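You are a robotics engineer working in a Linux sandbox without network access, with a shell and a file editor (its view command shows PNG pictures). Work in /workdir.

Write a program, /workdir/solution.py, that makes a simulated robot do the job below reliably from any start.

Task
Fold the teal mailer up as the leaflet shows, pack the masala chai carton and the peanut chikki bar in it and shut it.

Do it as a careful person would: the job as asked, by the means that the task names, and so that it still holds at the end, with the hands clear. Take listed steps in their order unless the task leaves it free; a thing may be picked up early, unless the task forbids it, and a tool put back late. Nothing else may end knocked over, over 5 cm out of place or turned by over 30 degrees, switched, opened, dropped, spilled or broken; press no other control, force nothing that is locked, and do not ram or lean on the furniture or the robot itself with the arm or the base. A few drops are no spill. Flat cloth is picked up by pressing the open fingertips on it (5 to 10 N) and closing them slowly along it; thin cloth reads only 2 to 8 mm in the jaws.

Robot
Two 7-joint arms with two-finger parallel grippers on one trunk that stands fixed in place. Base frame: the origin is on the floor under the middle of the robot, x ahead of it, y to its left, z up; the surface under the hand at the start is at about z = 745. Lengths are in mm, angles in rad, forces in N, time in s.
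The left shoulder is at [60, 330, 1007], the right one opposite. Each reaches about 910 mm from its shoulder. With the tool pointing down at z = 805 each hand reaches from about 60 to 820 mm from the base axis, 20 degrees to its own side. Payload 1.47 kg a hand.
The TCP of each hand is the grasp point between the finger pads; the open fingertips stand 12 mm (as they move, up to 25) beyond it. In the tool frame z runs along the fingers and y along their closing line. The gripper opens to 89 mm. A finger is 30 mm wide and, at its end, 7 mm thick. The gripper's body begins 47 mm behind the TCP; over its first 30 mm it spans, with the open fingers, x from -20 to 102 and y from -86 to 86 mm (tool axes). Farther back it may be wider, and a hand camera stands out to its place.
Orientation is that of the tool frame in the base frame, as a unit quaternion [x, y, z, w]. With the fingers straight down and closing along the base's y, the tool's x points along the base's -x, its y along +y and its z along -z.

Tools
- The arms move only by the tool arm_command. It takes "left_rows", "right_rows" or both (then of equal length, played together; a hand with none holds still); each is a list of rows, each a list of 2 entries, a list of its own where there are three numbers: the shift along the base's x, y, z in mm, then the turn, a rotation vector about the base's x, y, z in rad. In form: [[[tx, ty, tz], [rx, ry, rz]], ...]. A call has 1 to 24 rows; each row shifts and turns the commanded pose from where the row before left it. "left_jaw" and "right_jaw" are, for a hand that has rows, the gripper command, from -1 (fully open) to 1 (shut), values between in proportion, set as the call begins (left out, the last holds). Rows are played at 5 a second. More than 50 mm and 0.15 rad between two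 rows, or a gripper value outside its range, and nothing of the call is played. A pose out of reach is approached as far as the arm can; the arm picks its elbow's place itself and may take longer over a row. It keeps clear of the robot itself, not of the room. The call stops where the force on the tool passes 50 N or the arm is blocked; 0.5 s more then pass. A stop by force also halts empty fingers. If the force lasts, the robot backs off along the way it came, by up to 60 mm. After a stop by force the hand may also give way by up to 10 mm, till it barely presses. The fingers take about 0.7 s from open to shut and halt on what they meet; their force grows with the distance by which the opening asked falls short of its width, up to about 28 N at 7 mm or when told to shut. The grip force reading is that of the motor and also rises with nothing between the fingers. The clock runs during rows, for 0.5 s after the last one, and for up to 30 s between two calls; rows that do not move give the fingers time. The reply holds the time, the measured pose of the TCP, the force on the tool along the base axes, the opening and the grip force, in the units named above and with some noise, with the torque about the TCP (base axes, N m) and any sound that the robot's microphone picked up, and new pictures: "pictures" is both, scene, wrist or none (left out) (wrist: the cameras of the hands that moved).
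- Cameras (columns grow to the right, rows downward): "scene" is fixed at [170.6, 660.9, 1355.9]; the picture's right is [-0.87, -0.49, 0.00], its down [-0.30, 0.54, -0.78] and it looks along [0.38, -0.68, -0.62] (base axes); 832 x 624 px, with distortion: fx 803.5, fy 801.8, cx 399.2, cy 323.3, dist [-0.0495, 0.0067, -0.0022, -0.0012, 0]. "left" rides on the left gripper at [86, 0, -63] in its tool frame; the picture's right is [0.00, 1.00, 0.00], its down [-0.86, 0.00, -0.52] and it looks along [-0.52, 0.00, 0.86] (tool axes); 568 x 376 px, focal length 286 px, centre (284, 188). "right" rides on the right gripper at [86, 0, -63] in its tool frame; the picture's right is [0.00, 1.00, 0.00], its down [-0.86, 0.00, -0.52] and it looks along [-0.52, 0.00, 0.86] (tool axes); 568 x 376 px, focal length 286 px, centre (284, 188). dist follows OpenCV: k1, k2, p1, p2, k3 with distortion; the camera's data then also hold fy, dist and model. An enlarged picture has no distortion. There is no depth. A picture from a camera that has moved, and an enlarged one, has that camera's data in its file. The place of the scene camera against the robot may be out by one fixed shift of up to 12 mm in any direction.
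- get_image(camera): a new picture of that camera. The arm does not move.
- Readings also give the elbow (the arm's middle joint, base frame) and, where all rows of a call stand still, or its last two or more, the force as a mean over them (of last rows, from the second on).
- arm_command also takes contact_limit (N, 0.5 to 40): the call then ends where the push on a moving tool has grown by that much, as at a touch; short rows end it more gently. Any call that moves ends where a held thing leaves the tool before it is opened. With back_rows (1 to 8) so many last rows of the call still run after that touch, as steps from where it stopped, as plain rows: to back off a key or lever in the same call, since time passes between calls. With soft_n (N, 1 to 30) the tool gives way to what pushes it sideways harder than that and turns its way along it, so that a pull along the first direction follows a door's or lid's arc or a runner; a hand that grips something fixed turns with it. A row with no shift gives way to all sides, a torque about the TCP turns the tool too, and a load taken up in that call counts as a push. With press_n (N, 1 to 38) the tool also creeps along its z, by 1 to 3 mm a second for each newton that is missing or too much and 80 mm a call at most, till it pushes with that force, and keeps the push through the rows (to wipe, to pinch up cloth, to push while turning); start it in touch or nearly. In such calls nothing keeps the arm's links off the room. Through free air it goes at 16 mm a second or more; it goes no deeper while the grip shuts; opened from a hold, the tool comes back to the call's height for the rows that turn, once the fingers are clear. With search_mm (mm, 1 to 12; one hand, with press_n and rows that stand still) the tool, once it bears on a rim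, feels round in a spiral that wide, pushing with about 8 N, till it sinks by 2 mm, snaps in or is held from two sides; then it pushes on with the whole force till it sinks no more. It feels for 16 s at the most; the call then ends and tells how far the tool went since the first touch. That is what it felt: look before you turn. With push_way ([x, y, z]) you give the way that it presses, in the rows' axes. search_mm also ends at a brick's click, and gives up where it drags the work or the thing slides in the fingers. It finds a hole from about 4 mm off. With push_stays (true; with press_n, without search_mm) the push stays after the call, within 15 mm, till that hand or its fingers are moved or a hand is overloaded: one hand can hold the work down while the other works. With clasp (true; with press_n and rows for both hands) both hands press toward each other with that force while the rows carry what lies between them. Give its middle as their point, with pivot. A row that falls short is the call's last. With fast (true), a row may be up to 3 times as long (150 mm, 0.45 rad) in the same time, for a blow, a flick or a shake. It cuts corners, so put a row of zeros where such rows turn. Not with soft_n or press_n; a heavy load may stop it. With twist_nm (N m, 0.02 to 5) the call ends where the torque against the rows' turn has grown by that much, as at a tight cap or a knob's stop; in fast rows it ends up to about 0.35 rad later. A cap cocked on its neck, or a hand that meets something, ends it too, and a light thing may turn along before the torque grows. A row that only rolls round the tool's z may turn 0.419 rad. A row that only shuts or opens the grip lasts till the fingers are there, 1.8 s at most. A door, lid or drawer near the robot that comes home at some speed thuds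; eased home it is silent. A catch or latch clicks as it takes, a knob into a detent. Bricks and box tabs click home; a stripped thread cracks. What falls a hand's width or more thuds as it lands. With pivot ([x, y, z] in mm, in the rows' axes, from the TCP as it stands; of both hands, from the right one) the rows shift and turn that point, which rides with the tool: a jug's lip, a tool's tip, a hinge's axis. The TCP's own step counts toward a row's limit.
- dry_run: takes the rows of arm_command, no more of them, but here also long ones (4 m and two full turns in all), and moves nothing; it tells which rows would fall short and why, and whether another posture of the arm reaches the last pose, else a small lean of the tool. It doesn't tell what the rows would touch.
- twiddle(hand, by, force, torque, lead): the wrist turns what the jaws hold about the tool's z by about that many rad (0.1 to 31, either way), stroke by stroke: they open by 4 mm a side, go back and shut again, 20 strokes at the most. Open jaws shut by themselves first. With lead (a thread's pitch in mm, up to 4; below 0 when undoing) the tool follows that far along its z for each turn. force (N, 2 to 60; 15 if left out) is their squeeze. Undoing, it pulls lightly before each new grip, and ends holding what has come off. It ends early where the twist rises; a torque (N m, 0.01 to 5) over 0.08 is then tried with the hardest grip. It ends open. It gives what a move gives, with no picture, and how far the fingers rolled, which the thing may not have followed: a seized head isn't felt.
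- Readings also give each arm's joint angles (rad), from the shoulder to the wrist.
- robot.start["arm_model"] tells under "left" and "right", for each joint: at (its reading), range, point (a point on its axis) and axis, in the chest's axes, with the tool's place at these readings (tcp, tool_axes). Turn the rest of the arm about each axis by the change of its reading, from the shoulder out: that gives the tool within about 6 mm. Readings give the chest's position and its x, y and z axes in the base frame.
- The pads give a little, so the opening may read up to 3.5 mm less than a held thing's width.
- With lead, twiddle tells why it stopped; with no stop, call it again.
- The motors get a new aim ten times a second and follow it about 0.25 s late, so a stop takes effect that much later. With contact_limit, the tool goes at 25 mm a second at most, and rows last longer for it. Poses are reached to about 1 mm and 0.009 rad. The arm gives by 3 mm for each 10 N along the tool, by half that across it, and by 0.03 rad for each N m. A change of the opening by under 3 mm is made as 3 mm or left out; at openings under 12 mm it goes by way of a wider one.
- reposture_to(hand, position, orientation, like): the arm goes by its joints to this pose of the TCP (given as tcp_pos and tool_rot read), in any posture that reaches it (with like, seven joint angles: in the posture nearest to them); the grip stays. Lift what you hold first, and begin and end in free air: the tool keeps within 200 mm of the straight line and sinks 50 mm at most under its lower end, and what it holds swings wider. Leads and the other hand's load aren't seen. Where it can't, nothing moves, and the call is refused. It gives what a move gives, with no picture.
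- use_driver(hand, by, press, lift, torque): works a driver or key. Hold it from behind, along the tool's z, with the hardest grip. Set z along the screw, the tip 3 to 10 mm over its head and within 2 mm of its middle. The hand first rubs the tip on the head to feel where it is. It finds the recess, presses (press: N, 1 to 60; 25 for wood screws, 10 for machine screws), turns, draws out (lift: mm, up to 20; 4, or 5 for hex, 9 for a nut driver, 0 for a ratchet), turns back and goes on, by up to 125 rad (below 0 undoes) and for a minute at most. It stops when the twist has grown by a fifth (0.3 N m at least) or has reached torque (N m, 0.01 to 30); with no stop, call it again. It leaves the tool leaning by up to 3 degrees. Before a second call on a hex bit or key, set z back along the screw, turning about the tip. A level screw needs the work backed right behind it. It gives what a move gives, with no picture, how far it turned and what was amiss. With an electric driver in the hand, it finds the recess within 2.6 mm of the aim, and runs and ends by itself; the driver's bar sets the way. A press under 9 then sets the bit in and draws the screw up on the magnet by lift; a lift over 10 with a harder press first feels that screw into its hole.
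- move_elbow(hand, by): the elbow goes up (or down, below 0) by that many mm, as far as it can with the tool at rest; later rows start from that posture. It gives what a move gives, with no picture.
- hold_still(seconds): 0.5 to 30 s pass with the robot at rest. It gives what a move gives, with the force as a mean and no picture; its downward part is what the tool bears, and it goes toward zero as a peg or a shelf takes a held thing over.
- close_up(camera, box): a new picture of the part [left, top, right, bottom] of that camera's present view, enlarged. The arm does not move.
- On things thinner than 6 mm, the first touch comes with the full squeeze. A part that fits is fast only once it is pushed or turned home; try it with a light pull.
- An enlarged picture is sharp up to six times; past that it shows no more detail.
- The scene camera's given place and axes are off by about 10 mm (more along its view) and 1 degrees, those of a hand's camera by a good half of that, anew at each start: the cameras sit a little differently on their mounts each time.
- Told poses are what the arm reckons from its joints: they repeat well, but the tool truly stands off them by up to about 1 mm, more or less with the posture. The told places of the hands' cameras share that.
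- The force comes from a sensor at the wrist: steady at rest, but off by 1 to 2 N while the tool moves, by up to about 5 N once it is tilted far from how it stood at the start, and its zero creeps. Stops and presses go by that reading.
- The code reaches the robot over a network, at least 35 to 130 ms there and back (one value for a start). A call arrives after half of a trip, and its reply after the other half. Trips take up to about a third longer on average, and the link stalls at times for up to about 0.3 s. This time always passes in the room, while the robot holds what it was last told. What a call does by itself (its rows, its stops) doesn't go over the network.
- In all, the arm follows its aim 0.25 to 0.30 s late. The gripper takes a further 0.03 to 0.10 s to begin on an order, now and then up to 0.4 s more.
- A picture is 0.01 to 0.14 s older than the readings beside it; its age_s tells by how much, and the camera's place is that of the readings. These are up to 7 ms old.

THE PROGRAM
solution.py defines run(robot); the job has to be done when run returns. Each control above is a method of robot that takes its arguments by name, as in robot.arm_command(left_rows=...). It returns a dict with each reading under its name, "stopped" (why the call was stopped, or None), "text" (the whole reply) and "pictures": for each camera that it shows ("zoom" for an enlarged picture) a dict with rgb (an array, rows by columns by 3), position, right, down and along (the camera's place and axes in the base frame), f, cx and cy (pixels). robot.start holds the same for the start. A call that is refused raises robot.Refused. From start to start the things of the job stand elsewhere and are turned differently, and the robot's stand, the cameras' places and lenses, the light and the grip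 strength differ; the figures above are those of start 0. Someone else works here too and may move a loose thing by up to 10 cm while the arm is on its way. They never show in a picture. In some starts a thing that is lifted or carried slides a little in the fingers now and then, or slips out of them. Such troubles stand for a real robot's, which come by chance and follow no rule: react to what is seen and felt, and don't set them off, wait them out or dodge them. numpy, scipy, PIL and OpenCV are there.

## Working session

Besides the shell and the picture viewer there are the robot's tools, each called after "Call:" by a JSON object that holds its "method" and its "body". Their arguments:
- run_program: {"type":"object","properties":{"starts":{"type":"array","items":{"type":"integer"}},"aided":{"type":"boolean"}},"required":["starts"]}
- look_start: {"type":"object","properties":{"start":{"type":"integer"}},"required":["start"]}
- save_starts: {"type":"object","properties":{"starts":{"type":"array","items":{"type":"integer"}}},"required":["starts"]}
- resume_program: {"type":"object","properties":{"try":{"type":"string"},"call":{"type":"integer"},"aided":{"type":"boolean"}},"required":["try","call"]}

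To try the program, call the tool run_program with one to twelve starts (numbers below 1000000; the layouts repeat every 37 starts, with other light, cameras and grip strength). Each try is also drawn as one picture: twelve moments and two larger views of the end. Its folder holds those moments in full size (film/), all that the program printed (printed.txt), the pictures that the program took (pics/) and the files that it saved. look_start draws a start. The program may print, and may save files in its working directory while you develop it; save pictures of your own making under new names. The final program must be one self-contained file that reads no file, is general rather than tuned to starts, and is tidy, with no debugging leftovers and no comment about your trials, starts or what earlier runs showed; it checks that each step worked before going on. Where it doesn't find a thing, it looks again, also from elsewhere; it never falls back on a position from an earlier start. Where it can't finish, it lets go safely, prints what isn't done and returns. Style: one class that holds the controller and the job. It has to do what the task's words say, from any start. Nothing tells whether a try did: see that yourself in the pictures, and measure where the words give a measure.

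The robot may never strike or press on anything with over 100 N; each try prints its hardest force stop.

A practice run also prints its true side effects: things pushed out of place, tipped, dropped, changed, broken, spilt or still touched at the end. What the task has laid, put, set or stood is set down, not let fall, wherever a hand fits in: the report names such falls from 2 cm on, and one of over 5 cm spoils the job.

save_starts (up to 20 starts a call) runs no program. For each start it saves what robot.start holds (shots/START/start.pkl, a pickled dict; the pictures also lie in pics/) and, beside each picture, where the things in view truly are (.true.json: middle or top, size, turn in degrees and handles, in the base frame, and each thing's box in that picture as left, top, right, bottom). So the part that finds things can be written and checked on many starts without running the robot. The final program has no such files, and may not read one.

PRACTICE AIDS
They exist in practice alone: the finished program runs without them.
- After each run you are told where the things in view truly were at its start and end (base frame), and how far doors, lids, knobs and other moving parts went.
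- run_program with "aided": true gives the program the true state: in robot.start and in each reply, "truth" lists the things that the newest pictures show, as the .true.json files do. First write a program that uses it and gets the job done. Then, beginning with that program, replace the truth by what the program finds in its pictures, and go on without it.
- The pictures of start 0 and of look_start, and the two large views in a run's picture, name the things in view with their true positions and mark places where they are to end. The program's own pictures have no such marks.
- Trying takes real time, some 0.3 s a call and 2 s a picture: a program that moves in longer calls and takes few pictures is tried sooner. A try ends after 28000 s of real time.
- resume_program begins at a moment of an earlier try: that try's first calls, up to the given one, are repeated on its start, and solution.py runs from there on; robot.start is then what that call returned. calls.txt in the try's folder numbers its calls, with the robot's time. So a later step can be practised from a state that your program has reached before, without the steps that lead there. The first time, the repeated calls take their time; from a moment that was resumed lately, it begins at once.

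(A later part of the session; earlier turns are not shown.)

```bash
cd /workdir && cat src/6fold.py
```

```text
    # ------------------------------------------------------------------ looking and holding

    @staticmethod
    def lookout(azimuth):
        """A waypoint above and beside the mailer from which the hand's camera sees it."""
        return (145 + 30 * cosd(azimuth), 10 + 80 * sind(azimuth), 235), azimuth, \
            (33 * max(0, cosd(azimuth)) ** 2, 12 * min(0, sind(azimuth)))

    def park(self, g, azimuth):
        """Bring a free hand to its lookout, with the elbow up."""
        self.release(g)
        goal = self.pose(g, *self.lookout(azimuth), opening=0)
        if np.linalg.norm(goal - self.aim[g]) < 15 and not self.opening[g]:
            return
        part_turn = self.aim[g][3] + np.clip(goal[3] - self.aim[g][3], -30, 30)
        self.move({g: [np.r_[goal[:3], part_turn, goal[4:]]]}, jaws={g: 0})
        if abs(goal[3] - self.aim[g][3]) > 1 or abs(self.read(g, "joint angles")[2]) > 0.35:
            self.repose(g, goal)

    def track(self, views):
        """Bring the mailer's place and folds up to date; tells whether it was found about as expected."""
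        place, folds = self.place.copy(), dict(self.folds)
        self.fit(views)
        self.folds.update(folds)
        for name in self.in_work:
            self.scan_fold(views, name)
        if self.fit(views):
            return True
        self.place, self.folds = place, folds
        return False

    def find(self, views):
        """Track the mailer; if it is not where it was, search the views for it."""
        if self.track(views):
            return True
        place = self.place.copy()
        self.search(views, place[2] + np.arange(-60, 61, 4))
        self.settle(views, [place, self.place])
        if self.track(views):
            return True
        self.place = place
        return False

    def stays(self, g):
        """Whether the hand's camera sees the mailer where it was."""
        place = self.place.copy()
        return self.find([self.snap(g)]) and np.linalg.norm(self.place - place) < 8

    def look(self, g, azimuth=255):
        """Find the mailer from the lookout; failing that, from higher up and other sides."""
        self.park(g, azimuth)
        found = self.find([self.snap(g)])
        for other in (0, 90, 255):
            if not found:
                self.repose(g, self.pose(g, (150, 40 * sind(other), 330), other))
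                found = self.find([self.snap(g)])
        self.require(found, "the mailer cannot be made out")
        self.park(g, azimuth)

    def push_way(self, g):
        """Down and, on flat card, a little toward the shoulder, so that the arm does not give sideways."""
        inward = self.shoulder(g) - complex(*self.aim[g][:2])
        return raised(0.35 * (self.holds[g] != "rim") * inward / abs(inward), -1)

    def hold(self, g, where):
        """Press the mailer to the table with the shut fingers, leaning out of the other hand's way."""
        (x, y, z), _, azimuth, lean, spot, newtons = HOLDS[where]
        self.release(g)
        tips = [(x + 50, y, 115), (x + 12, y, z + 30), (x + 12, y, z + 30), (x, y, z + 4)]
        self.path(g, *[(tip, azimuth, (lean, 0), spot) for tip in tips])
        self.holds[g], self.tipped = where, where == "back wall"
        self.press(g, newtons, 8, self.push_way(g), push_stays=True)
        self.require(abs(self.tip(g, spot)[2] - z) < 4, "the holding finger missed its place")

    def steady(self, g, where, azimuth=255):
        """Have the other hand hold the mailer there, unless it does already, and look with this one."""
        place, play, holding_azimuth, _, spot, _ = HOLDS[where]
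        for _ in range(3):
            if self.holds.get(-g) != where:
                if self.holds.get(g) != where:
                    self.park(g, azimuth)
                self.look(-g, holding_azimuth)
                self.hold(-g, where)
            self.look(g, azimuth)
            if np.linalg.norm(self.tip(-g, spot) - place) < play:
                return
            self.release(-g)
        raise RuntimeError("the mailer does not stay under the holding finger")

    def pinch(self, g):
        """Take the front wall between the fingers."""
        self.release(g)
        self.path(g, ((110, -61, 125), 180, (30, 0)), *[((75, -61, 80), 180, (30, 0))] * 3,
                  ((45, -59, 24), 180, (30, 0)), opening=40, dwell=1)
        self.holds[g] = "pinch"
        self.path(g, ((45, -56.5, 24), 180, (30, 0)), opening=0, dwell=3)
        self.require(1 < self.read(g, "opening") < 6, "the front wall is not in the fingers")

    def release(self, g):
        back = -tool_axes(*self.aim[g][3:])[:, 2]
        if g in self.loads:
            self.put_back(g)
        elif self.holds.get(g) == "pinch":
            del self.holds[g]
            self.jaw(g, 30)
            self.shift(g, 75 * back)
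        elif g in self.holds:
            off = -12 * self.push_way(g)
            del self.holds[g]
            self.aim[g], self.aim_unsure[g] = self.measured(g), False
            self.shift(g, off, off + 40 * (back + UP))
            self.aim_unsure[g] = True

    # ------------------------------------------------------------------ folding the box

    def fold_front(self, g):
        """Lift the front wall from under the table's edge and crease it well past upright."""
        def against(a, lean):
            return on_wall(-1, a, 53, 40), 90, (0, -lean), TOE

        if self.folds["front"] < 20:
            self.arrange_blank()
        self.steady(g, "blank", 90)
        under = vec(0, 0.5, -0.866)
        tips = [(40, -140, 80), (40, -128, 25), (40, -128, -26), (40, -108, -26)]
        tips += [on_wall(-1, a, 63, 40) + under * depth
                 for a, depth in [(0, 23), (8, 22), (16, 20), (28, 18), (42, 16), (60, 13)]]
        if self.folds["front"] >= 20:
            tips = [(40, -140, 80), (40, -135, 12)] + tips[-3:]
        else:
            self.require(self.inside_edge(complex(*self.to_base((40, -119.5, 0))[:2])) < -24, "the blank has moved")
        self.path(g, *[(tip, 90, (0, -30), TOE) for tip in tips[:2]])
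        self.path(g, *[(tip, 90, (0, -30), TOE) for tip in tips[2:]], step=25)
        self.folds["front"] = 84
        self.path(g, against(75, 28), against(90, 25), against(110, 20), against(122, 15))
        self.path(g, against(136, 12), against(150, 10), step=2, dwell=20)
        self.path(g, against(125, 8), against(100, 8), against(70, 8), ((55, -110, 100), 90))
        self.folds["front ear", 1] = self.folds["front ear", -1] = -10
        self.look(g, 70)
        self.require(self.folds["front"] > 72, "the front wall does not stand")

    def crease_back(self, g):
        """Crease the back wall till it slants off the table far enough for a finger to get under the lid."""
        self.steady(g, self.holds.get(-g, "side wall"), 90)
        for _ in range(3):
            if self.folds["back"] < 20:
                self.raise_floor(g)
                self.look(g)
        self.require(self.folds["back"] >= 20, "the back wall did not rise")

    def raise_floor(self, g):
        """Hold the back wall down, raise the floor by the front wall and lay it down again where there is room."""
        def lifted(a):
            pitch = 0.72 * a
            tip = 45, 56.5 - 113 * cosd(a) + 22.6 * sind(pitch), HALF_CARD + 113 * sind(a) + 22.6 * cosd(pitch)
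            return tip, 180, (30, 0), (0, 0), -pitch

        first = max(0, self.folds["back"])
        self.pinch(g)
        self.release(-g)
        self.path(g, lifted(first))
        self.hold(-g, "back wall")
        self.path(g, *map(lifted, np.linspace(first, 60, 7)), dwell=20)
        self.require(self.read(g, "opening") > 1, "the front wall slipped out of the fingers")
        self.path(g, *map(lifted, (50, 40, 30)))
        self.folds["back"] = 26
        self.release(-g)
        self.path(-g, ((210, 40, 115), 90, (33, 0), PAD))
        self.place = self.roomy_place()
        self.path(g, *map(lifted, (30, 20, 10, 0)), step=5, contact_limit=7)
        self.hold(-g, "side wall")

    def fold_back(self, g):
        """Push the lid up from behind its wing, then crease the back wall well past upright."""
        def behind(a, up, x, lower=0, lean=32):
            return on_wall(1, a, up, x) - lower * UP, 270, (lean, 0), TOE

        self.steady(g, "side wall")
        self.path(g, ((185, 60, 130), 270, (25, 0)), *[(tip, 270, (25, 0), TOE) for tip in
                                                       [(175, 215, 80), (108, 228, 50), (100, 225, 15)]])
        self.path(g, behind(20, 158, 84, 40, 25), behind(27, 157, 86, 36, 25), behind(35, 156, 88, 32, 27),
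                  behind(45, 156, 90, 27, 30), behind(60, 156, 93, 22, 30), step=25)
        self.folds["back"] = 89
        self.path(g, behind(75, 157, 93, 22, 30), behind(90, 132, 98), behind(105, 128, 98), behind(120, 120, 90),
                  step=25)
        self.path(g, behind(130, 100, 76), behind(138, 75, 68), behind(142, 58, 62), behind(156, 54, 60),
                  step=8, dwell=36)
        self.path(g, behind(140, 60, 64), behind(134, 80, 70), behind(128, 100, 80), behind(118, 122, 95),
                  behind(100, 128, 100), behind(85, 130, 103), behind(68, 130, 108),
                  ((200, 110, 130), 270, (32, 0)), ((200, 0, 140), 270, (20, 0)), step=25)
        self.folds["back ear", 1] = self.folds["back ear", -1] = -14
        self.look(g)
        self.require(self.folds["back"] > 86, "the back wall does not stand")

    def fold_ear(self, g, end):
        """Sweep an ear of the front (end -1) or back wall inward, almost flat on its wall."""
        def against(a, z, lean):
            along, normal = vec(cosd(a), -end * sind(a), 0), vec(-sind(a), -end * cosd(a), 0)
            touch = vec(90, end * (56.5 + 0.15 * z), z) + 39 * along - HALF_CARD * normal
            return touch - np.clip(normal * (4, 3, 0), -1, 1) * (5, 14.7, 0), 270, lean

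        name = "back ear" if end > 0 else "front ear", g
        self.steady(g, "floor")
        if end > 0:
            approach = [((190, 20, 85), (35, -8)), ((185, 115, 55), (52, -8)), ((170, 120, 40), (52, -10)),
                        ((131, 120, 30), (54, -14)), ((131, 100, 30), (54, -18))]
            sweep = [((130, 60, 29), 270, (54, -18)), ((127, 36, 26), 270, (53, -18)), ((121, 24, 22), 270, (50, -16)),
                     ((114, 13, 20), 270, (46, -14)), ((97, 3, 15), 270, (36, -12)), ((91, 2, 14), 270, (21, -10)),
                     against(115, 12, (15, -8)), against(140, 10, (12, -8)), against(160, 9, (10, -9))]
            self.folds["back"] = min(self.folds["back"], 82)
        else:
            approach = [(tip, (15, 0)) for tip in [(170, -104, 70), (160, -106, 24), (126, -106, 20)]]
            sweep = [against(a, z, (lean, 0)) for a, z, lean in
                     [(-20, 18, 15), (15, 16, 15), (45, 16, 15), (70, 16, 12), (90, 16, 10),
                      (115, 14, 10), (140, 11, 10), (163, 10, 10)]]
        self.path(g, *[(tip, 270, lean) for tip, lean in approach])
        self.folds[name] = 91
        self.path(g, *sweep, step=12, turn_step=4, dwell=15)
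        self.path(g, against(140, 12, (10, -3)), against(115, 16, (12, -3)), against(90, 22, (15, -3)),
                  ((125, 0, 50), 270, (20, -3)), ((150, -5, 85), 270, (20, 0)), step=25)
        self.look(g)
        self.require(self.folds[name] > 78, "the ear still stands out")

    def fold_side(self, g):
        """Raise an outer side wall, roll its inner wall down over the ears and click the tabs in."""
        if self.clicks > 1 and self.folds["outer", g] > 80:
            return
        if self.holds.get(-g) != "pinch":
            self.park(g, 255)
            self.look(-g)
            self.pinch(-g)
        self.look(g)
        if self.folds["back"] < 87:
            self.straighten_back(g)
        self.raise_side(g)
        self.lock_side(g)

    def straighten_back(self, g):
        """Push the back wall upright, so that its ear sinks below the side wall's top."""
        def behind(a):
            return on_wall(1, a, 130, 88), 270, (38, 0), TOE

        self.path(g, *[(tip, 270, (38, 0)) for tip in [(200, 20, 140), (195, 135, 130), (100, 135, 130)]],
                  behind(65), behind(80), step=35)
        self.path(g, behind(97), step=10, dwell=5)
        self.path(g, behind(72), ((200, 115, 130), 270, (38, 0)), ((200, 0, 140), 270, (20, 0)))
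        self.folds.update(back=87, front=90)
        self.look(g)

    def raise_side(self, g):
        """Rock the box to lift the side off the table, get under it and push it up and over."""
        pivot, tilt = (95, 11) if self.folds["outer", -g] > 45 else (200, 9)

        def rocked(part):
            a, arm = part * tilt, pivot - 45
            tip = pivot - arm * cosd(a) + 24 * sind(a), -56.5, arm * sind(a) + 24 * cosd(a)
            return self.pose(-g, tip, 180, (30 + a, 0))

        def beside(x, z, lean, spot=(0, 0)):
            return (x, -3, z), 270, (lean, OFF_LID), spot

        def outside(a, up, lean, spot):
            return beside(93.4 + up * cosd(a) + HALF_CARD * sind(a), HALF_CARD + up * sind(a), lean, spot)

        def low(*places):
            return [self.pose(g, *beside(x, z, 45)) for x, z in places]

        finger = (0, 27)
        if self.folds["outer", g] > 35:
            self.path(g, beside(170, 140, 30), opening=46)
            self.path(g, *[beside(*place, (0, -23)) for place in
                           [(165, 85, 30), (150, 60, 30), (135, 45, 30), (115, 48, 28), (99, 52, 20)]], step=10)
        else:
            self.path(g, beside(235, 140, 30))
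            self.move({g: low((245, 80), (250, 65), (238, 28)), -g: [rocked(0), rocked(1)]}, dwell=1)
            self.move({g: low((212, 28), (210, 30), (206, 35), (199, 42)),
                       -g: [rocked(part) for part in (1, 0.67, 0.33, 0)]}, step=8)
            self.path(g, outside(32, 108, 45, PAD), outside(45, 108, 42, PAD), outside(60, 110, 35, PAD),
                      outside(75, 112, 28, PAD), step=20)
            self.path(g, outside(77, 112, 25, finger), opening=46, step=12)
            self.path(g, *[beside(*place, finger) for place in
                           [(95, 113, 20), (80, 112, 18), (62, 100, 15), (52, 84, 10), (48, 66, 6)]], step=10)
        self.path(g, beside(47, 52, 3, finger), beside(46, 38, 0, finger), step=7)

    def lock_side(self, g):
        """Squeeze the inner wall to the outer one, then press on their top with the palm."""
        self.clicks = 0
        for opening, z in [(38, 28), (32, 16), (32, 8), (20, 8), (0, 8)]:
            width = max(opening, 10)
            blocked = self.move({g: [self.pose(g, (95.3 - width / 2, -3, z), 270, (0, OFF_LID), opening=width)]},
                                jaws={g: opening}, step=5, dwell=2 if opening else 8, contact_limit=14)
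            self.require(not blocked, "the inner wall does not go down")
        self.folds.update({("outer", g): 90, ("top", g): 93, ("inner", g): 86})
        self.jaw(g, 16)
        self.path(g, ((89, -3, 12), 270, (0, OFF_LID)), ((89, 8, 20), 270, (0, -15)), ((89, 22, 25), 270, (0, -30)),
                  step=12, dwell=1)
        self.press(g, 7, 6)
        self.press(g, 7, 4, jaws={g: 0})
        self.press(g, 12, 3, jaws={g: 16})
        for newtons in (20, 28, 36, 36):
            if self.clicks < 2:
                self.press(g, newtons, 5)
        self.shift(g, turn(0, 0, self.place[2]) @ (0, -3, 10))
        self.path(g, ((89, 0, 80), 270, (0, -20)), ((100, -15, 110), 270, (0, -5)), opening=26)
        self.look(g)
        self.require(self.clicks and self.folds["outer", g] > 80, "the tabs did not click in")

    # ------------------------------------------------------------------ shutting it

    def fold_flap(self, g):
        """Take the tuck flap by its corner and turn it about its crease, the lid staying upright."""
        def corner(pitch, lid=0, out=0):
            tip = 45 + out * sind(FLAP_LEAN), *on_flap(lid, pitch - lid, 24 + out * cosd(FLAP_LEAN), 0)
            return tip, 0, (FLAP_LEAN, 0), (0, 0), pitch

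        self.steady(g, "rim", 0)
        first = max(0, self.folds["flap"])
        self.path(g, corner(first, out=75), corner(first, out=65), corner(first), opening=70, dwell=1)
        self.path(g, corner(first), opening=0, dwell=4)
        self.require(1 < self.read(g, "opening") < 6, "the tuck flap is not in the fingers")
        self.folds["flap"] = 65
        self.path(g, *[corner(a, -a / 11) for a in np.linspace(first, 110, 12)], turn_step=7, dwell=15)
        self.path(g, corner(100, -7), corner(90, -4), corner(80, -2), corner(72), turn_step=7)
        self.jaw(g, 36)
        self.path(g, corner(72, out=50), corner(60, out=70), corner(30, out=110), turn_step=7)
        self.look(g, 0)
        self.require(self.folds["flap"] > 50, "the tuck flap is not folded")

    def fold_wing(self, g):
        """Sweep a lid wing forward, almost flat on the lid."""
        def against(a, lean, lid=5, out=43):
            y, z = on_lid(lid, 52, off=0)
            y += HALF_CARD * cosd(a) - out * sind(a) + 4.2 * np.clip(3 * cosd(a), -1, 1)
            return (82.3 + out * cosd(a) + HALF_CARD * sind(a), y, z), 0, lean, HEEL

        self.steady(g, "rim", 0)
        self.path(g, ((190, 80, 160), 0, (45, 0)), ((160, 85, 125), 0, (45, 0), HEEL),
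                  ((125, 85, 117), 0, (45, 0), HEEL))
        self.folds["wing", g] = 94
        self.path(g, *[against(a, (45, 0), 10) for a in (0, 25, 50, 70, 90)], against(115, (45, -8)),
                  against(140, (42, -16), 2), against(160, (40, -22), 0), against(175, (40, -24), -3),
                  step=12, dwell=20)
        self.path(g, against(150, (42, -20)), against(120, (45, -10)), against(90, (45, 0)),
                  against(60, (45, 0), out=50), ((170, -20, 140), 0, (35, 0)), step=20)
        self.look(g)
        self.require(self.folds["wing", g] > 80, "the wing is not folded")

    def lower_lid(self, g):
        """Crease the lid by pushing it down till the tuck flap is just above the front wall."""
        def behind(a, off=HALF_CARD):
            return (28, *on_lid(a, 95, off=off) + (4.2, 0)), 0

        self.steady(g, "rim", 0)
        self.path(g, ((110, 85, 215), 0, (5, 0)), ((28, 88, 200), 0), behind(0, 28))
        self.folds["lid"] = 32
        self.path(g, *map(behind, (0, 20, 40, 52, 62)), step=20, dwell=20)
        self.path(g, behind(45), behind(30), ((60, 10, 205), 0))
        self.look(g, 0)
        self.require(self.folds["lid"] > 22, "the lid did not come down")

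    def tuck_lid(self, g):
        """With one fingertip on the tuck flap and one on the lid, lead the flap down behind the
        front wall; then press the lid home and see that it stays so with both hands clear."""
        def against(lid, flap, off=HALF_CARD, lean=35):
            to_middle = gap / 2 + 4.2 * np.clip((140 - lid - flap) / 30, 0, 1)
            return (28, *on_flap(lid, flap, 34, off) + to_middle * vec(cosd(lean), sind(lean))), 0, (0, -lean)

        self.steady(g, "rim", 0)
        gap, lid, flap = 37, self.folds["lid"] + self.folds["back"] - 90, self.folds["flap"]
        if lid < 62:
            self.path(g, ((40, -20, 220), 0, (0, -15)), against(lid, flap, 25), against(lid, flap, 5), opening=gap)
            self.path(g, against(lid + 4, 85), against(min(lid + 10, 50), 105), against(52, 110), against(58, 110),
                      against(64, 109), against(68, 106), against(68, 106, 7, 25), against(68, 106, 8, 14),
                      step=5, turn_step=2, dwell=15, contact_limit=14)
            self.path(g, ((28, -45, 110), 0, (0, -14)), ((60, -55, 170), 0, (0, -10)))
            self.folds.update(lid=77, flap=99)
            self.look(g, 0)
            self.require(self.folds["lid"] > 62, "the tuck flap is not in the box")
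        self.path(g, ((28, -40, 140), 0, (0, -10)))
        self.folds.update(lid=91, flap=88)
        self.path(g, ((28, -42, 85), 0, (0, -10)), ((28, -44, 70), 0, (0, -10)), step=8, contact_limit=14)
        self.press(g, 9, 20)
        height = self.tip(g)[2]
        self.shift(g, 60 * UP)
        self.park(g, 0)
        self.look(-g, 0)
        self.require(height < 67 and self.folds["lid"] > 85, "the lid is not home")
```

```bash
cd /workdir && cat src/4things.py src/5arrange.py src/8job.py src/9dev.py
```

```text
    # ------------------------------------------------------------------ seeing the table and the goods

    def map_table(self, views):
        """Find the table's near edge, and how far each place is from anything that is not bare table."""
        centre = self.blank_middle()
        votes, rise = np.zeros((2, *TABLE_GRID.shape), np.float32)
        for view in views:
            rgb = cv2.blur(self.from_above(view, view["rgb"], TABLE_GRID), (3, 3))
            teal = self.from_above(view, view["teal"], TABLE_GRID)
            seen = cv2.erode(np.uint8(teal < -0.99), np.ones((7, 7))) > 0
            near = seen & (abs(TABLE_GRID - centre) < 260) & (TABLE_GRID.real > centre.real - 120)
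            rise += seen * np.clip(np.gradient(rgb[..., 0] - rgb[..., 2], axis=0), -8, 8)
            if near.sum() > 2000:
                light = rgb.sum(2) + 1
                tint = rgb / light[..., None]
                alike = np.linalg.norm(tint - np.median(tint[near], 0), axis=2) < 0.022
                votes += seen * np.where(alike & (light > 0.65 * np.median(light[near])), 1, -0.8)
        along = np.arange(-350, 350, 10)
        angles, offsets = (a.ravel() for a in np.meshgrid(np.arange(-40, 40, 0.5), np.arange(-380, -90, 1.5)))
        lines = centre + cis(angles)[:, None] * (offsets[:, None] + 1j * along)
        best = on_grid(rise, lines).sum(1).argmax()
        self.edge = centre + cis(angles[best]) * offsets[best], angles[best]
        covered = np.zeros(TABLE_GRID.shape, np.uint8)
        for corners in self.folded(CORNERS):
            cv2.fillConvexPoly(covered, cv2.convexHull(np.int32(grid_pixels(corners @ [1, 1j, 0]))), 1)
        bare = (votes > 0) | (cv2.dilate(covered, np.ones((9, 9))) > 0) | (self.inside_edge(TABLE_GRID) < 12)
        bare = cv2.morphologyEx(np.uint8(bare), cv2.MORPH_CLOSE, np.ones((9, 9)))
        for name, spot in self.goods.items():
            cv2.fillConvexPoly(bare, np.int32(grid_pixels(footprint(name, spot)).round()), 0)
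        self.room = np.float32(TABLE_CELL * (distance_transform_edt(bare) - distance_transform_edt(1 - bare)))

    def inside_edge(self, places):
        point, angle = self.edge
        return ((places - point) / cis(angle)).real

    @staticmethod
    def colour_blobs(view, name, vivid):
        """Convex outlines of the patches that have this thing's colour, red or yellow, at least so vividly."""
        red, green, blue = np.moveaxis(view["rgb"], 2, 0)
        if name == "masala chai carton":
            mask = (red > (1 + 0.45 * vivid) * green + 8) & (green - blue < 0.3 * (red - blue))
        else:
            mask = (red > (1.3 + 0.8 * vivid) * blue + 8) & (green - blue > 0.4 * (red - blue)) & (red > 1.05 * green)
        mask = cv2.morphologyEx(np.uint8(mask), cv2.MORPH_CLOSE, np.ones((9, 9)))
        hulls = []
        for outline in cv2.findContours(mask, cv2.RETR_EXTERNAL, cv2.CHAIN_APPROX_SIMPLE)[0]:
            if cv2.contourArea(outline) > 150:
                patch = cv2.fillPoly(np.zeros_like(mask), [outline], 1)
                body = cv2.dilate(cv2.erode(patch, np.ones((7, 7))), np.ones((13, 13))) & patch
                if body.sum() > 150:
                    hulls.append(np.float32(cv2.convexHull(cv2.findNonZero(body))[:, 0]))
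        return hulls

    @staticmethod
    def blob_place(view, blob, height):
        """Where the middle of a patch is, if it lies at that height over the table."""
        moments = cv2.moments(blob)
        pixel = vec(moments["m10"], moments["m01"]) / moments["m00"]
        ray = np.r_[(pixel - [view["cx"], view["cy"]]) / view["f"], 1] @ view["axes"]
        return (view["position"] + ray * (TABLE_Z + height - view["position"][2]) / min(ray[2], -0.2))[:2]

    def find_thing(self, views, name, rest=0):
        """Middle and turn (of the short side) of a thing lying flat at that height, or None."""
        height = GOODS[name][0][2]

        def misfit(spot, view, blob):
            corners = raised(footprint(name, spot), TABLE_Z + rest + vec([0], [height]))
            hull = cv2.convexHull(np.float32(self.project(view, corners.reshape(8, 3))))[:, 0]
            both = cv2.contourArea(cv2.convexHull(np.vstack([hull, blob])))
            return 2 - (cv2.contourArea(hull) + cv2.contourArea(blob)) / both

        def labelled(spot, view):
            face = complex(*spot[:2]) + cis(spot[2]) * (vec([-12], [0], [12]) + 1j * vec(-34, 34, -8, 0, 8))
            red, _, blue = self.from_above(view, view["rgb"], face, rest + height).mean(0).T
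            pale = blue / (red + 1)
            return pale[2:].mean() > pale[:2].max() + 0.06

        blobs = [(view, blob) for view in views for vivid in (0.4, 1, 1.7)
                 for blob in self.colour_blobs(view, name, vivid)]
        best, most = None, 0.005
        self.fits = []  #DEV
        for view, blob in blobs:
            x, y = self.blob_place(view, blob, rest + height)
            first = min((vec(x, y, a) for a in range(0, 180, 15)), key=lambda spot: misfit(spot, view, blob))
            if misfit(first, view, blob) < 0.7:
                simplex = first + np.vstack([np.zeros(3), 6 * np.eye(3)])
                spot = minimize(misfit, first, (view, blob), "Nelder-Mead", options={"initial_simplex": simplex}).x
                support = sum(max(0, 0.3 - misfit(spot, *pair)) ** 3 for pair in blobs)
                expected = name in self.goods and np.linalg.norm((spot - self.goods[name])[:2]) < 90
                support *= 1 if labelled(spot, view) else 0.6 if expected else 0.15
                self.fits = sorted(self.fits + [[round(support ** (1 / 3), 2), *np.round(spot).tolist()]])[::-1][:3]  #DEV
                if support > most:
                    best, most = spot, support
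        return best
    # ------------------------------------------------------------------ surveying and placing the blank

    def visit(self, poses):
        self.move({g: [pose] for g, pose in poses.items()}, dwell=1)
        return [self.snap(g) for g in HAND]

    def over_blank(self):
        """Pictures from both hands, side by side over the flat blank."""
        middle = self.blank_middle()
        x, y = min(middle.real, 600) - 30, np.clip(middle.imag, -150, 150)
        return self.visit({g: vec(x, y - g * 160, 960, 0, 0, 0) for g in HAND})

    def survey(self):
        """Look at the table from all sides; the flat blank also serves to calibrate the cameras."""
        def station(x, y, azimuth):
            return {g: vec(x, -g * y, 1100, g * azimuth, 0, 0) for g in HAND}

        self.move({g: [np.r_[self.aim[g][:2], 1110, self.aim[g][3:]]] for g in HAND}, jaws={1: 0, -1: 0})
        stations = [station(400, 170, 165), station(540, 240, 90), station(620, 170, 0), station(560, 260, -90)]
        for g in sorted(HAND, key=lambda g: g * self.aim[g][1], reverse=True):
            self.repose(g, stations[0][g])
        views = [view for poses in stations for view in self.visit(poses)]
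        self.search(views, range(0, 360, 4))
        self.require(self.fit(views, calibrate=True), "the flat mailer cannot be made out")
        views += self.over_blank()
        self.require(self.fit(views, calibrate=True), "the flat mailer does not lie still")
        stations = [station(640, 340, 20), station(420, 400, -30), station(660, 150, 60)]
        for name in GOODS:
            while (spot := self.find_thing(views, name)) is None:
                self.require(stations, f"the {name} cannot be made out")
                views += self.visit(stations.pop(0))
            self.goods[name] = spot
        self.map_table(views)

    def blank_middle(self):
        return complex(*self.place[:2]) + cis(self.place[2]) * BLANK_MIDDLE

    def crowding(self, middles, turns, margins=(20, 20)):
        """By how much the blank, with its middle there and so turned, would be too near other things;
        overlap counts threefold. The margins are those of its sides and of its far end."""
        middles, turns = np.broadcast_arrays(middles, turns)
        card = np.concatenate([points[::3] for points, _ in RIMS.values()] + [FACE_SPOTS[::3]])
        room = on_grid(self.room, middles.reshape(-1, 1) + cis(turns.reshape(-1, 1)) * (card - BLANK_MIDDLE))
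        lack = np.interp(card.imag, (210, 250), margins) - room - 2 * np.minimum(room, 0)
        return np.maximum(0, lack).max(1).reshape(middles.shape)

    def work_place(self):
        """The middle and turn at which the blank lies free, about square to the table's edge
        and near the robot's middle, with its front wall overhanging."""
        point, angle = self.edge
        skews = np.arange(-12, 13, 4)
        turns = self.place[2] + wrap(angle - 90 - self.place[2]) + skews
        fronts = point + 1j * cis(angle) * np.arange(-300, 301, 10)[:, None]
        goals = fronts + cis(turns) * (BLANK_MIDDLE + 76j)
        cost = (fronts.imag / 70) ** 2 + 0.3 * abs(skews) + self.crowding(goals, turns)
        i, k = np.unravel_index(cost.argmin(), cost.shape)
        return goals[i, k], turns[k]

    def roomy_place(self):
        """The free place a little farther from the table's edge where the arms work most easily."""
        shifts = cis(self.edge[1]) * (np.arange(0, 91, 10)[:, None] + 1j * np.arange(-40, 41, 10)).ravel()
        places = complex(*self.place[:2]) + shifts
        cost = abs((places - EASY_PLACE) / 50) ** 2 + np.maximum(0, abs((places - EASY_PLACE).real) - 50)
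        for part in (0.5, 1):
            crowding = self.crowding(self.blank_middle() + part * shifts, self.place[2], (16, 32))
            cost += crowding + crowding ** 2 / 10
        best = places[cost.argmin()]
        return vec(best.real, best.imag, self.place[2])

    def free_way(self, goal, goal_turn):
        """Middles and turns along the shortest way to the goal that keeps clear of other things."""
        count = 12 + int(abs(goal_turn - self.place[2]) / 5)
        line = np.linspace(self.blank_middle(), goal, count)
        turns = np.interp(range(count), [2, count - 3], [self.place[2], goal_turn])
        steps = np.arange(-126, 127, 7)
        offsets = (steps[:, None] + 1j * steps).ravel()
        swerve = abs(offsets[:, None] - offsets) ** 2 / 40
        costs = [abs(offsets) ** 2]
        for middle, angle in zip(line[-2:0:-1], turns[-2:0:-1]):
            overhang = np.maximum(0, 110 - self.inside_edge(middle + offsets))
            costs.append(self.crowding(middle + offsets, angle) ** 2 + overhang ** 2 + (swerve + costs[-1]).min(1))
        way = [costs[0].argmin()]
        for cost in reversed(costs):
            way.append((swerve[way[-1]] + cost).argmin())
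        return line + offsets[way], turns

    def slide_blank(self, middles, turns):
        """Press on the flat blank with both hands, far apart, and lead it along a way."""
        ways = middles + cis(turns) * (FACE_SPOTS[:, None] - BLANK_MIDDLE)
        ways += FINGER_CREEP * (ways - ways[:, :1])
        off_table = np.maximum(0, 30 - self.inside_edge(ways)).max(1)
        tracks = {}
        for g in HAND:
            stretch = np.maximum(0, abs(ways - self.shoulder(g)) - 700).max(1)
            wanted = middles.mean() * (1 - g * 150j / abs(middles.mean()))
            way = ways[np.argmin(abs(ways.mean(1) - wanted) + 5 * (off_table + stretch))]
            inward = self.shoulder(g) - way.mean()
            lean = -8j * g + np.clip((abs(inward) - 560) / 12, 0, 14) * inward / abs(inward)
            angles = [(a - turns.mean(), lean.real, lean.imag) for a in turns]
            tracks[g] = np.array([np.r_[raised(place, TABLE_Z + 10) - tip_length(0) * tool_axes(*tool)[:, 2], tool]
                                  for place, tool in zip(way, angles)])
        rise = np.r_[UP, 0, 0, 0]
        self.move({g: [track[0] + height * rise for height in (90, 60, 0)] for g, track in tracks.items()})
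        self.send({g: [STILL] * 6 for g in HAND}, press_n=8, push_way=[0, 0, -1])
        self.move({g: list(self.aim[g] + track[1:] - track[0]) for g, track in tracks.items()},
                  step=14, press_n=8, push_way=[0, 0, -1])
        self.move({g: [self.aim[g] + 20 * rise, self.aim[g] + 70 * rise] for g in HAND})
        origin = middles[-1] - cis(turns[-1]) * BLANK_MIDDLE
        self.place = vec(origin.real, origin.imag, turns[-1])

    def arrange_blank(self):
        """Slide and turn the blank to its work place, stroke by stroke."""
        for _ in range(10):
            goal, goal_turn = self.work_place()
            miss = (goal - self.blank_middle()) / cis(self.edge[1])
            if abs(miss.real) < 11 and abs(miss.imag) < 25 and abs(goal_turn - self.place[2]) < 5:
                return
            middles, turns = self.free_way(goal, goal_turn)
            stroke = abs(turns - turns[0]) < 50
            self.slide_blank(middles[stroke], turns[stroke])
            if not self.find(self.over_blank()):
                self.survey()
        raise RuntimeError("the blank cannot be brought to the table's edge")

    # ------------------------------------------------------------------ the job

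    def steps(self):
        """What each step is called, the folds it changes, its method and that method's arguments."""
        yield "finding the things", [], self.survey
        yield "sliding the blank to the table's edge", [], self.arrange_blank
        g = self.nearer_hand()
        yield "folding up the front wall", ["front"], self.fold_front, g
        yield "creasing the back wall", ["back"], self.crease_back, g
        g = self.nearer_hand()
        yield "folding up the back wall", ["back"], self.fold_back, g
        for side in (g, -g):
            yield f"folding in the {HAND[side]} back ear", [("back ear", side)], self.fold_ear, side, 1
            yield f"folding in the {HAND[side]} front ear", [("front ear", side)], self.fold_ear, side, -1
        for side in (-g, g):
            yield f"rolling the {HAND[side]} side wall", [("outer", side)], self.fold_side, side
        for name in GOODS:
            yield f"packing the {name}", [], self.pack, name
        g = min(HAND, key=lambda side: abs(complex(*self.place[:2]) - self.shoulder(side)))
        yield "checking the contents", [], self.check_contents, g
        yield "folding the tuck flap", ["flap"], self.fold_flap, -g
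        for side in (-g, g):
            yield f"folding the {HAND[side]} lid wing", [("wing", side)], self.fold_wing, side
        yield "lowering the lid", ["lid"], self.lower_lid, g
        yield "tucking the lid in", ["lid", "flap"], self.tuck_lid, g

    def nearer_hand(self):
        """The hand that has the blank best within its reach, neither too near nor too far."""
        def strain(g):
            behind_wing = self.pose(g, (175, 215, 80), 270, (25, 0), TOE)
            return abs(abs(lid - self.shoulder(g)) - 620) + 5 * max(0, self.overreach(g, behind_wing))

        lid = complex(*self.to_base((0, 200, 0))[:2])
        return min(HAND, key=strain)

    def let_go(self):
        """Set down what is carried, free both hands and draw them back along their fingers."""
        for g in sorted(HAND, key=lambda g: g in self.holds):
            try:
                if g in self.holds or g in self.loads:
                    self.release(g)
                else:
                    self.aim[g] = self.measured(g)
                    if self.read(g, "opening") > 1:
                        self.jaw(g, self.read(g, "opening") + 12)
                    back = np.r_[-tool_axes(*self.aim[g][3:])[:, 2], 0, 0, 0]
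                    clear = self.aim[g] + np.clip(250 - self.tip(g)[2], 20, 110) * back
                    self.move({g: [self.aim[g] + 10 * back, self.within_reach(g, clear)]})
            except (RuntimeError, self.robot.Refused) as trouble:
                print(f"Drawing back the {HAND[g]} hand: {trouble}.")

    def attempt(self, what, folds, method, *arguments):
        """Do one step; after trouble let go, look at what is there and try again."""
        self.in_work, self.clicks = folds, 0
        for again in range(5):
            try:
                if again and folds:
                    self.look(arguments[0], 0)
                method(*arguments)
                return True
            except (RuntimeError, self.robot.Refused) as trouble:
                print(f"Trouble in {what}: {trouble}.")
                self.let_go()
        return False

    def run(self):
        steps = self.steps()
        for step in steps:
            if not self.attempt(*step):
                print("Not done:", ", ".join([step[0]] + [later[0] for later in steps]) + ".")
                return
        print("The mailer is folded, packed and shut.")


def run(robot):
    MailerJob(robot).run()


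import pickle, base64, zlib, sys, traceback
np.set_printoptions(precision=1, suppress=True, linewidth=200)
TN = {'front': 'front wall', 'back': 'back wall', 'lid': 'lid', 'flap': 'tuck flap'}
SH = {'front': 'F', 'back': 'B', 'lid': 'lid', 'flap': 'flap'}
for g_ in HAND:
    for k_, v_, s_ in [('front ear', 'front ear', 'fe'), ('back ear', 'back ear', 'be'), ('outer', 'outer wall', 'O'), ('top', 'wall top', 'T'), ('inner', 'inner wall', 'I'), ('wing', 'lid wing', 'w')]:
        TN[k_, g_] = HAND[g_] + ' ' + v_; SH[k_, g_] = HAND[g_][0] + s_
KEEP = 'tipped place folds mount opening aim aim_unsure holds goods clicks edge room in_work T hands'.split()
class Proxy:
    def __init__(s, r, n): s.r = r; s.n = n; s.T = {}; s.now = []; s.Refused = r.Refused; s.start = dict(r.start); s.start.setdefault('arm_model', RESUME and RESUME['arm_model'])
    def __getattr__(s, k):
        def f(**a):
            s.n += 1; r = getattr(s.r, k)(**a); s.now = [t['name'] for t in r.get('truth', [])]
            s.T.update({t['name']: t for t in r.get('truth', [])})
            x = [l[:200] for l in r['text'].split('\n') if not l.startswith(('clock', 'left_', 'right_', 'chest', 'stops so far')) and 'joints allow' not in l and 'as was asked' not in l]
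            if x and k != 'get_image': log('   !', s.n, x)
            return r
        return f
def log(*a):
    with open('log.txt', 'a') as f: print(*a, file=f)
class Dev(MailerJob):
    hands = ()
    def state(s): return {k: getattr(s, k) for k in KEEP if hasattr(s, k)}
    def nearer_hand(s):
        s.nh = getattr(s, 'nh', 0) + 1
        if len(s.hands) < s.nh: s.hands += s.hands[:1] if RESUME and RESUME['k'] > 4 else (super().nearer_hand(),)
        return s.hands[s.nh - 1]
    def note(s, r):
        super().note(r); f = sys._getframe(); names = []
        while f: names.append((f.f_code.co_name, f.f_lineno)); f = f.f_back
        who = next(n for n in names if n[0] not in ('note', 'send', 'move', 'path', 'shift', 'jaw', 'press'))
        M = turn(0, 0, s.place[2])
        with open('moves.txt', 'a') as f: print(s.robot.n, r['clock'], *who, *[f"{HAND[g][0]}{s.tip(g)} F{s.read(g, 'wrist_force') @ M} w{s.read(g, 'opening')}" for g in HAND], file=f)
        if who[0] in PROBE:
            T = {}
            for cam in ('scene', 'left', 'right'): s.robot.get_image(camera=cam); T.update({k: s.robot.T[k] for k in s.robot.now})
            log('  probe', s.robot.n - 3, who, T.get('teal mailer', {}).get('tilt'), *[f"{SH[k]}={T['teal mailer ' + TN[k]]['now']:.1f}" for k in TN if 'teal mailer ' + TN[k] in T and abs(T['teal mailer ' + TN[k]]['now']) > 2])
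        with open('q.txt', 'a') as f: print(s.robot.n, *who, *[f"{s.read(g, 'joint angles').tolist()} {s.read(g, 'elbow').round()}" for g in HAND], file=f)
    def view(s, g, picture):
        st = s.state(); st.pop('room', 0)
        pickle.dump(dict(g=g, picture=picture, reading={k: v for k, v in s.reading.items() if k != 'pictures'}, state=st, T=s.robot.T, now=s.robot.now), open(f'v{s.robot.n:03d}.pkl', 'wb'))
        return super().view(g, picture)
    def track(s, views):
        ok = super().track(views); T = s.robot.T; m = T.get('teal mailer')
        tr = lambda k: T['teal mailer ' + TN[k]]['now'] if 'teal mailer ' + TN[k] in s.robot.now else np.nan
        log(' look', s.robot.n, HAND[views[0]['g']][0], 'ok' if ok else 'FAIL', f'{s.agreement:.2f}', s.doubt, s.place, 'err', m and np.r_[s.to_mailer(vec(*m['centre']))[:2], wrap(m['yaw'] - s.place[2]), m['tilt']],
            *[f'{SH[k]}={s.folds[k]:.0f}/{tr(k):.0f}' for k in TN if k in s.in_work or k in ('front', 'back') or abs(s.folds[k] - tr(k)) > 5])
        return ok
    def sight(s, g, name):
        r = super().sight(g, name); t = s.robot.T.get(name)
        log(' sight', s.robot.n, r is not None and np.r_[s.from_box(1, r), wrap(2 * (r[2] - s.place[2])) / 2], [f[0] for f in s.fits[:1]], t and np.r_[s.to_mailer(vec(*t['centre'])), wrap(2 * (t['yaw'] - s.place[2])) / 2, t['tilt']].round()); return r
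    def slide_blank(s, m, t):
        super().slide_blank(m, t); log(' slid to', s.place, 'crowding', s.crowding(m, t).max().round(), 'goal', np.round(s.work_place()))
    def let_go(s):
        e = sys.exc_info()[1]
        if e:
            log('TROUBLE', s.robot.n, e); s.troubles = getattr(s, 'troubles', 0) + 1; s.robot.get_image(camera='scene')
            if s.troubles > MAXTROUBLE: raise StopIteration
        super().let_go()
    def attempt(s, what, *a):
        s.k = getattr(s, 'k', -1) + 1
        if RESUME and s.k < RESUME['k']: return True
        s.T = s.robot.T
        pickle.dump(dict(s.state(), k=s.k, n=s.robot.n, arm_model=s.arm_model), open(f's{s.k:02d}.pkl', 'wb'))
        log('STEP', s.k, what, 'call', s.robot.n, 't', s.reading['clock'])
        if s.k > LAST: raise StopIteration
        return super().attempt(what, *a)
def run(robot):
    j = Dev(Proxy(robot, RESUME['n'] if RESUME else 0))
    if RESUME:
        j.__dict__.update({k: RESUME[k] for k in KEEP if k in RESUME}); j.robot.T = j.T
    try: j.run()
    except StopIteration: print('stopped at step', j.k)
    except Exception: print(traceback.format_exc()[-900:])
```

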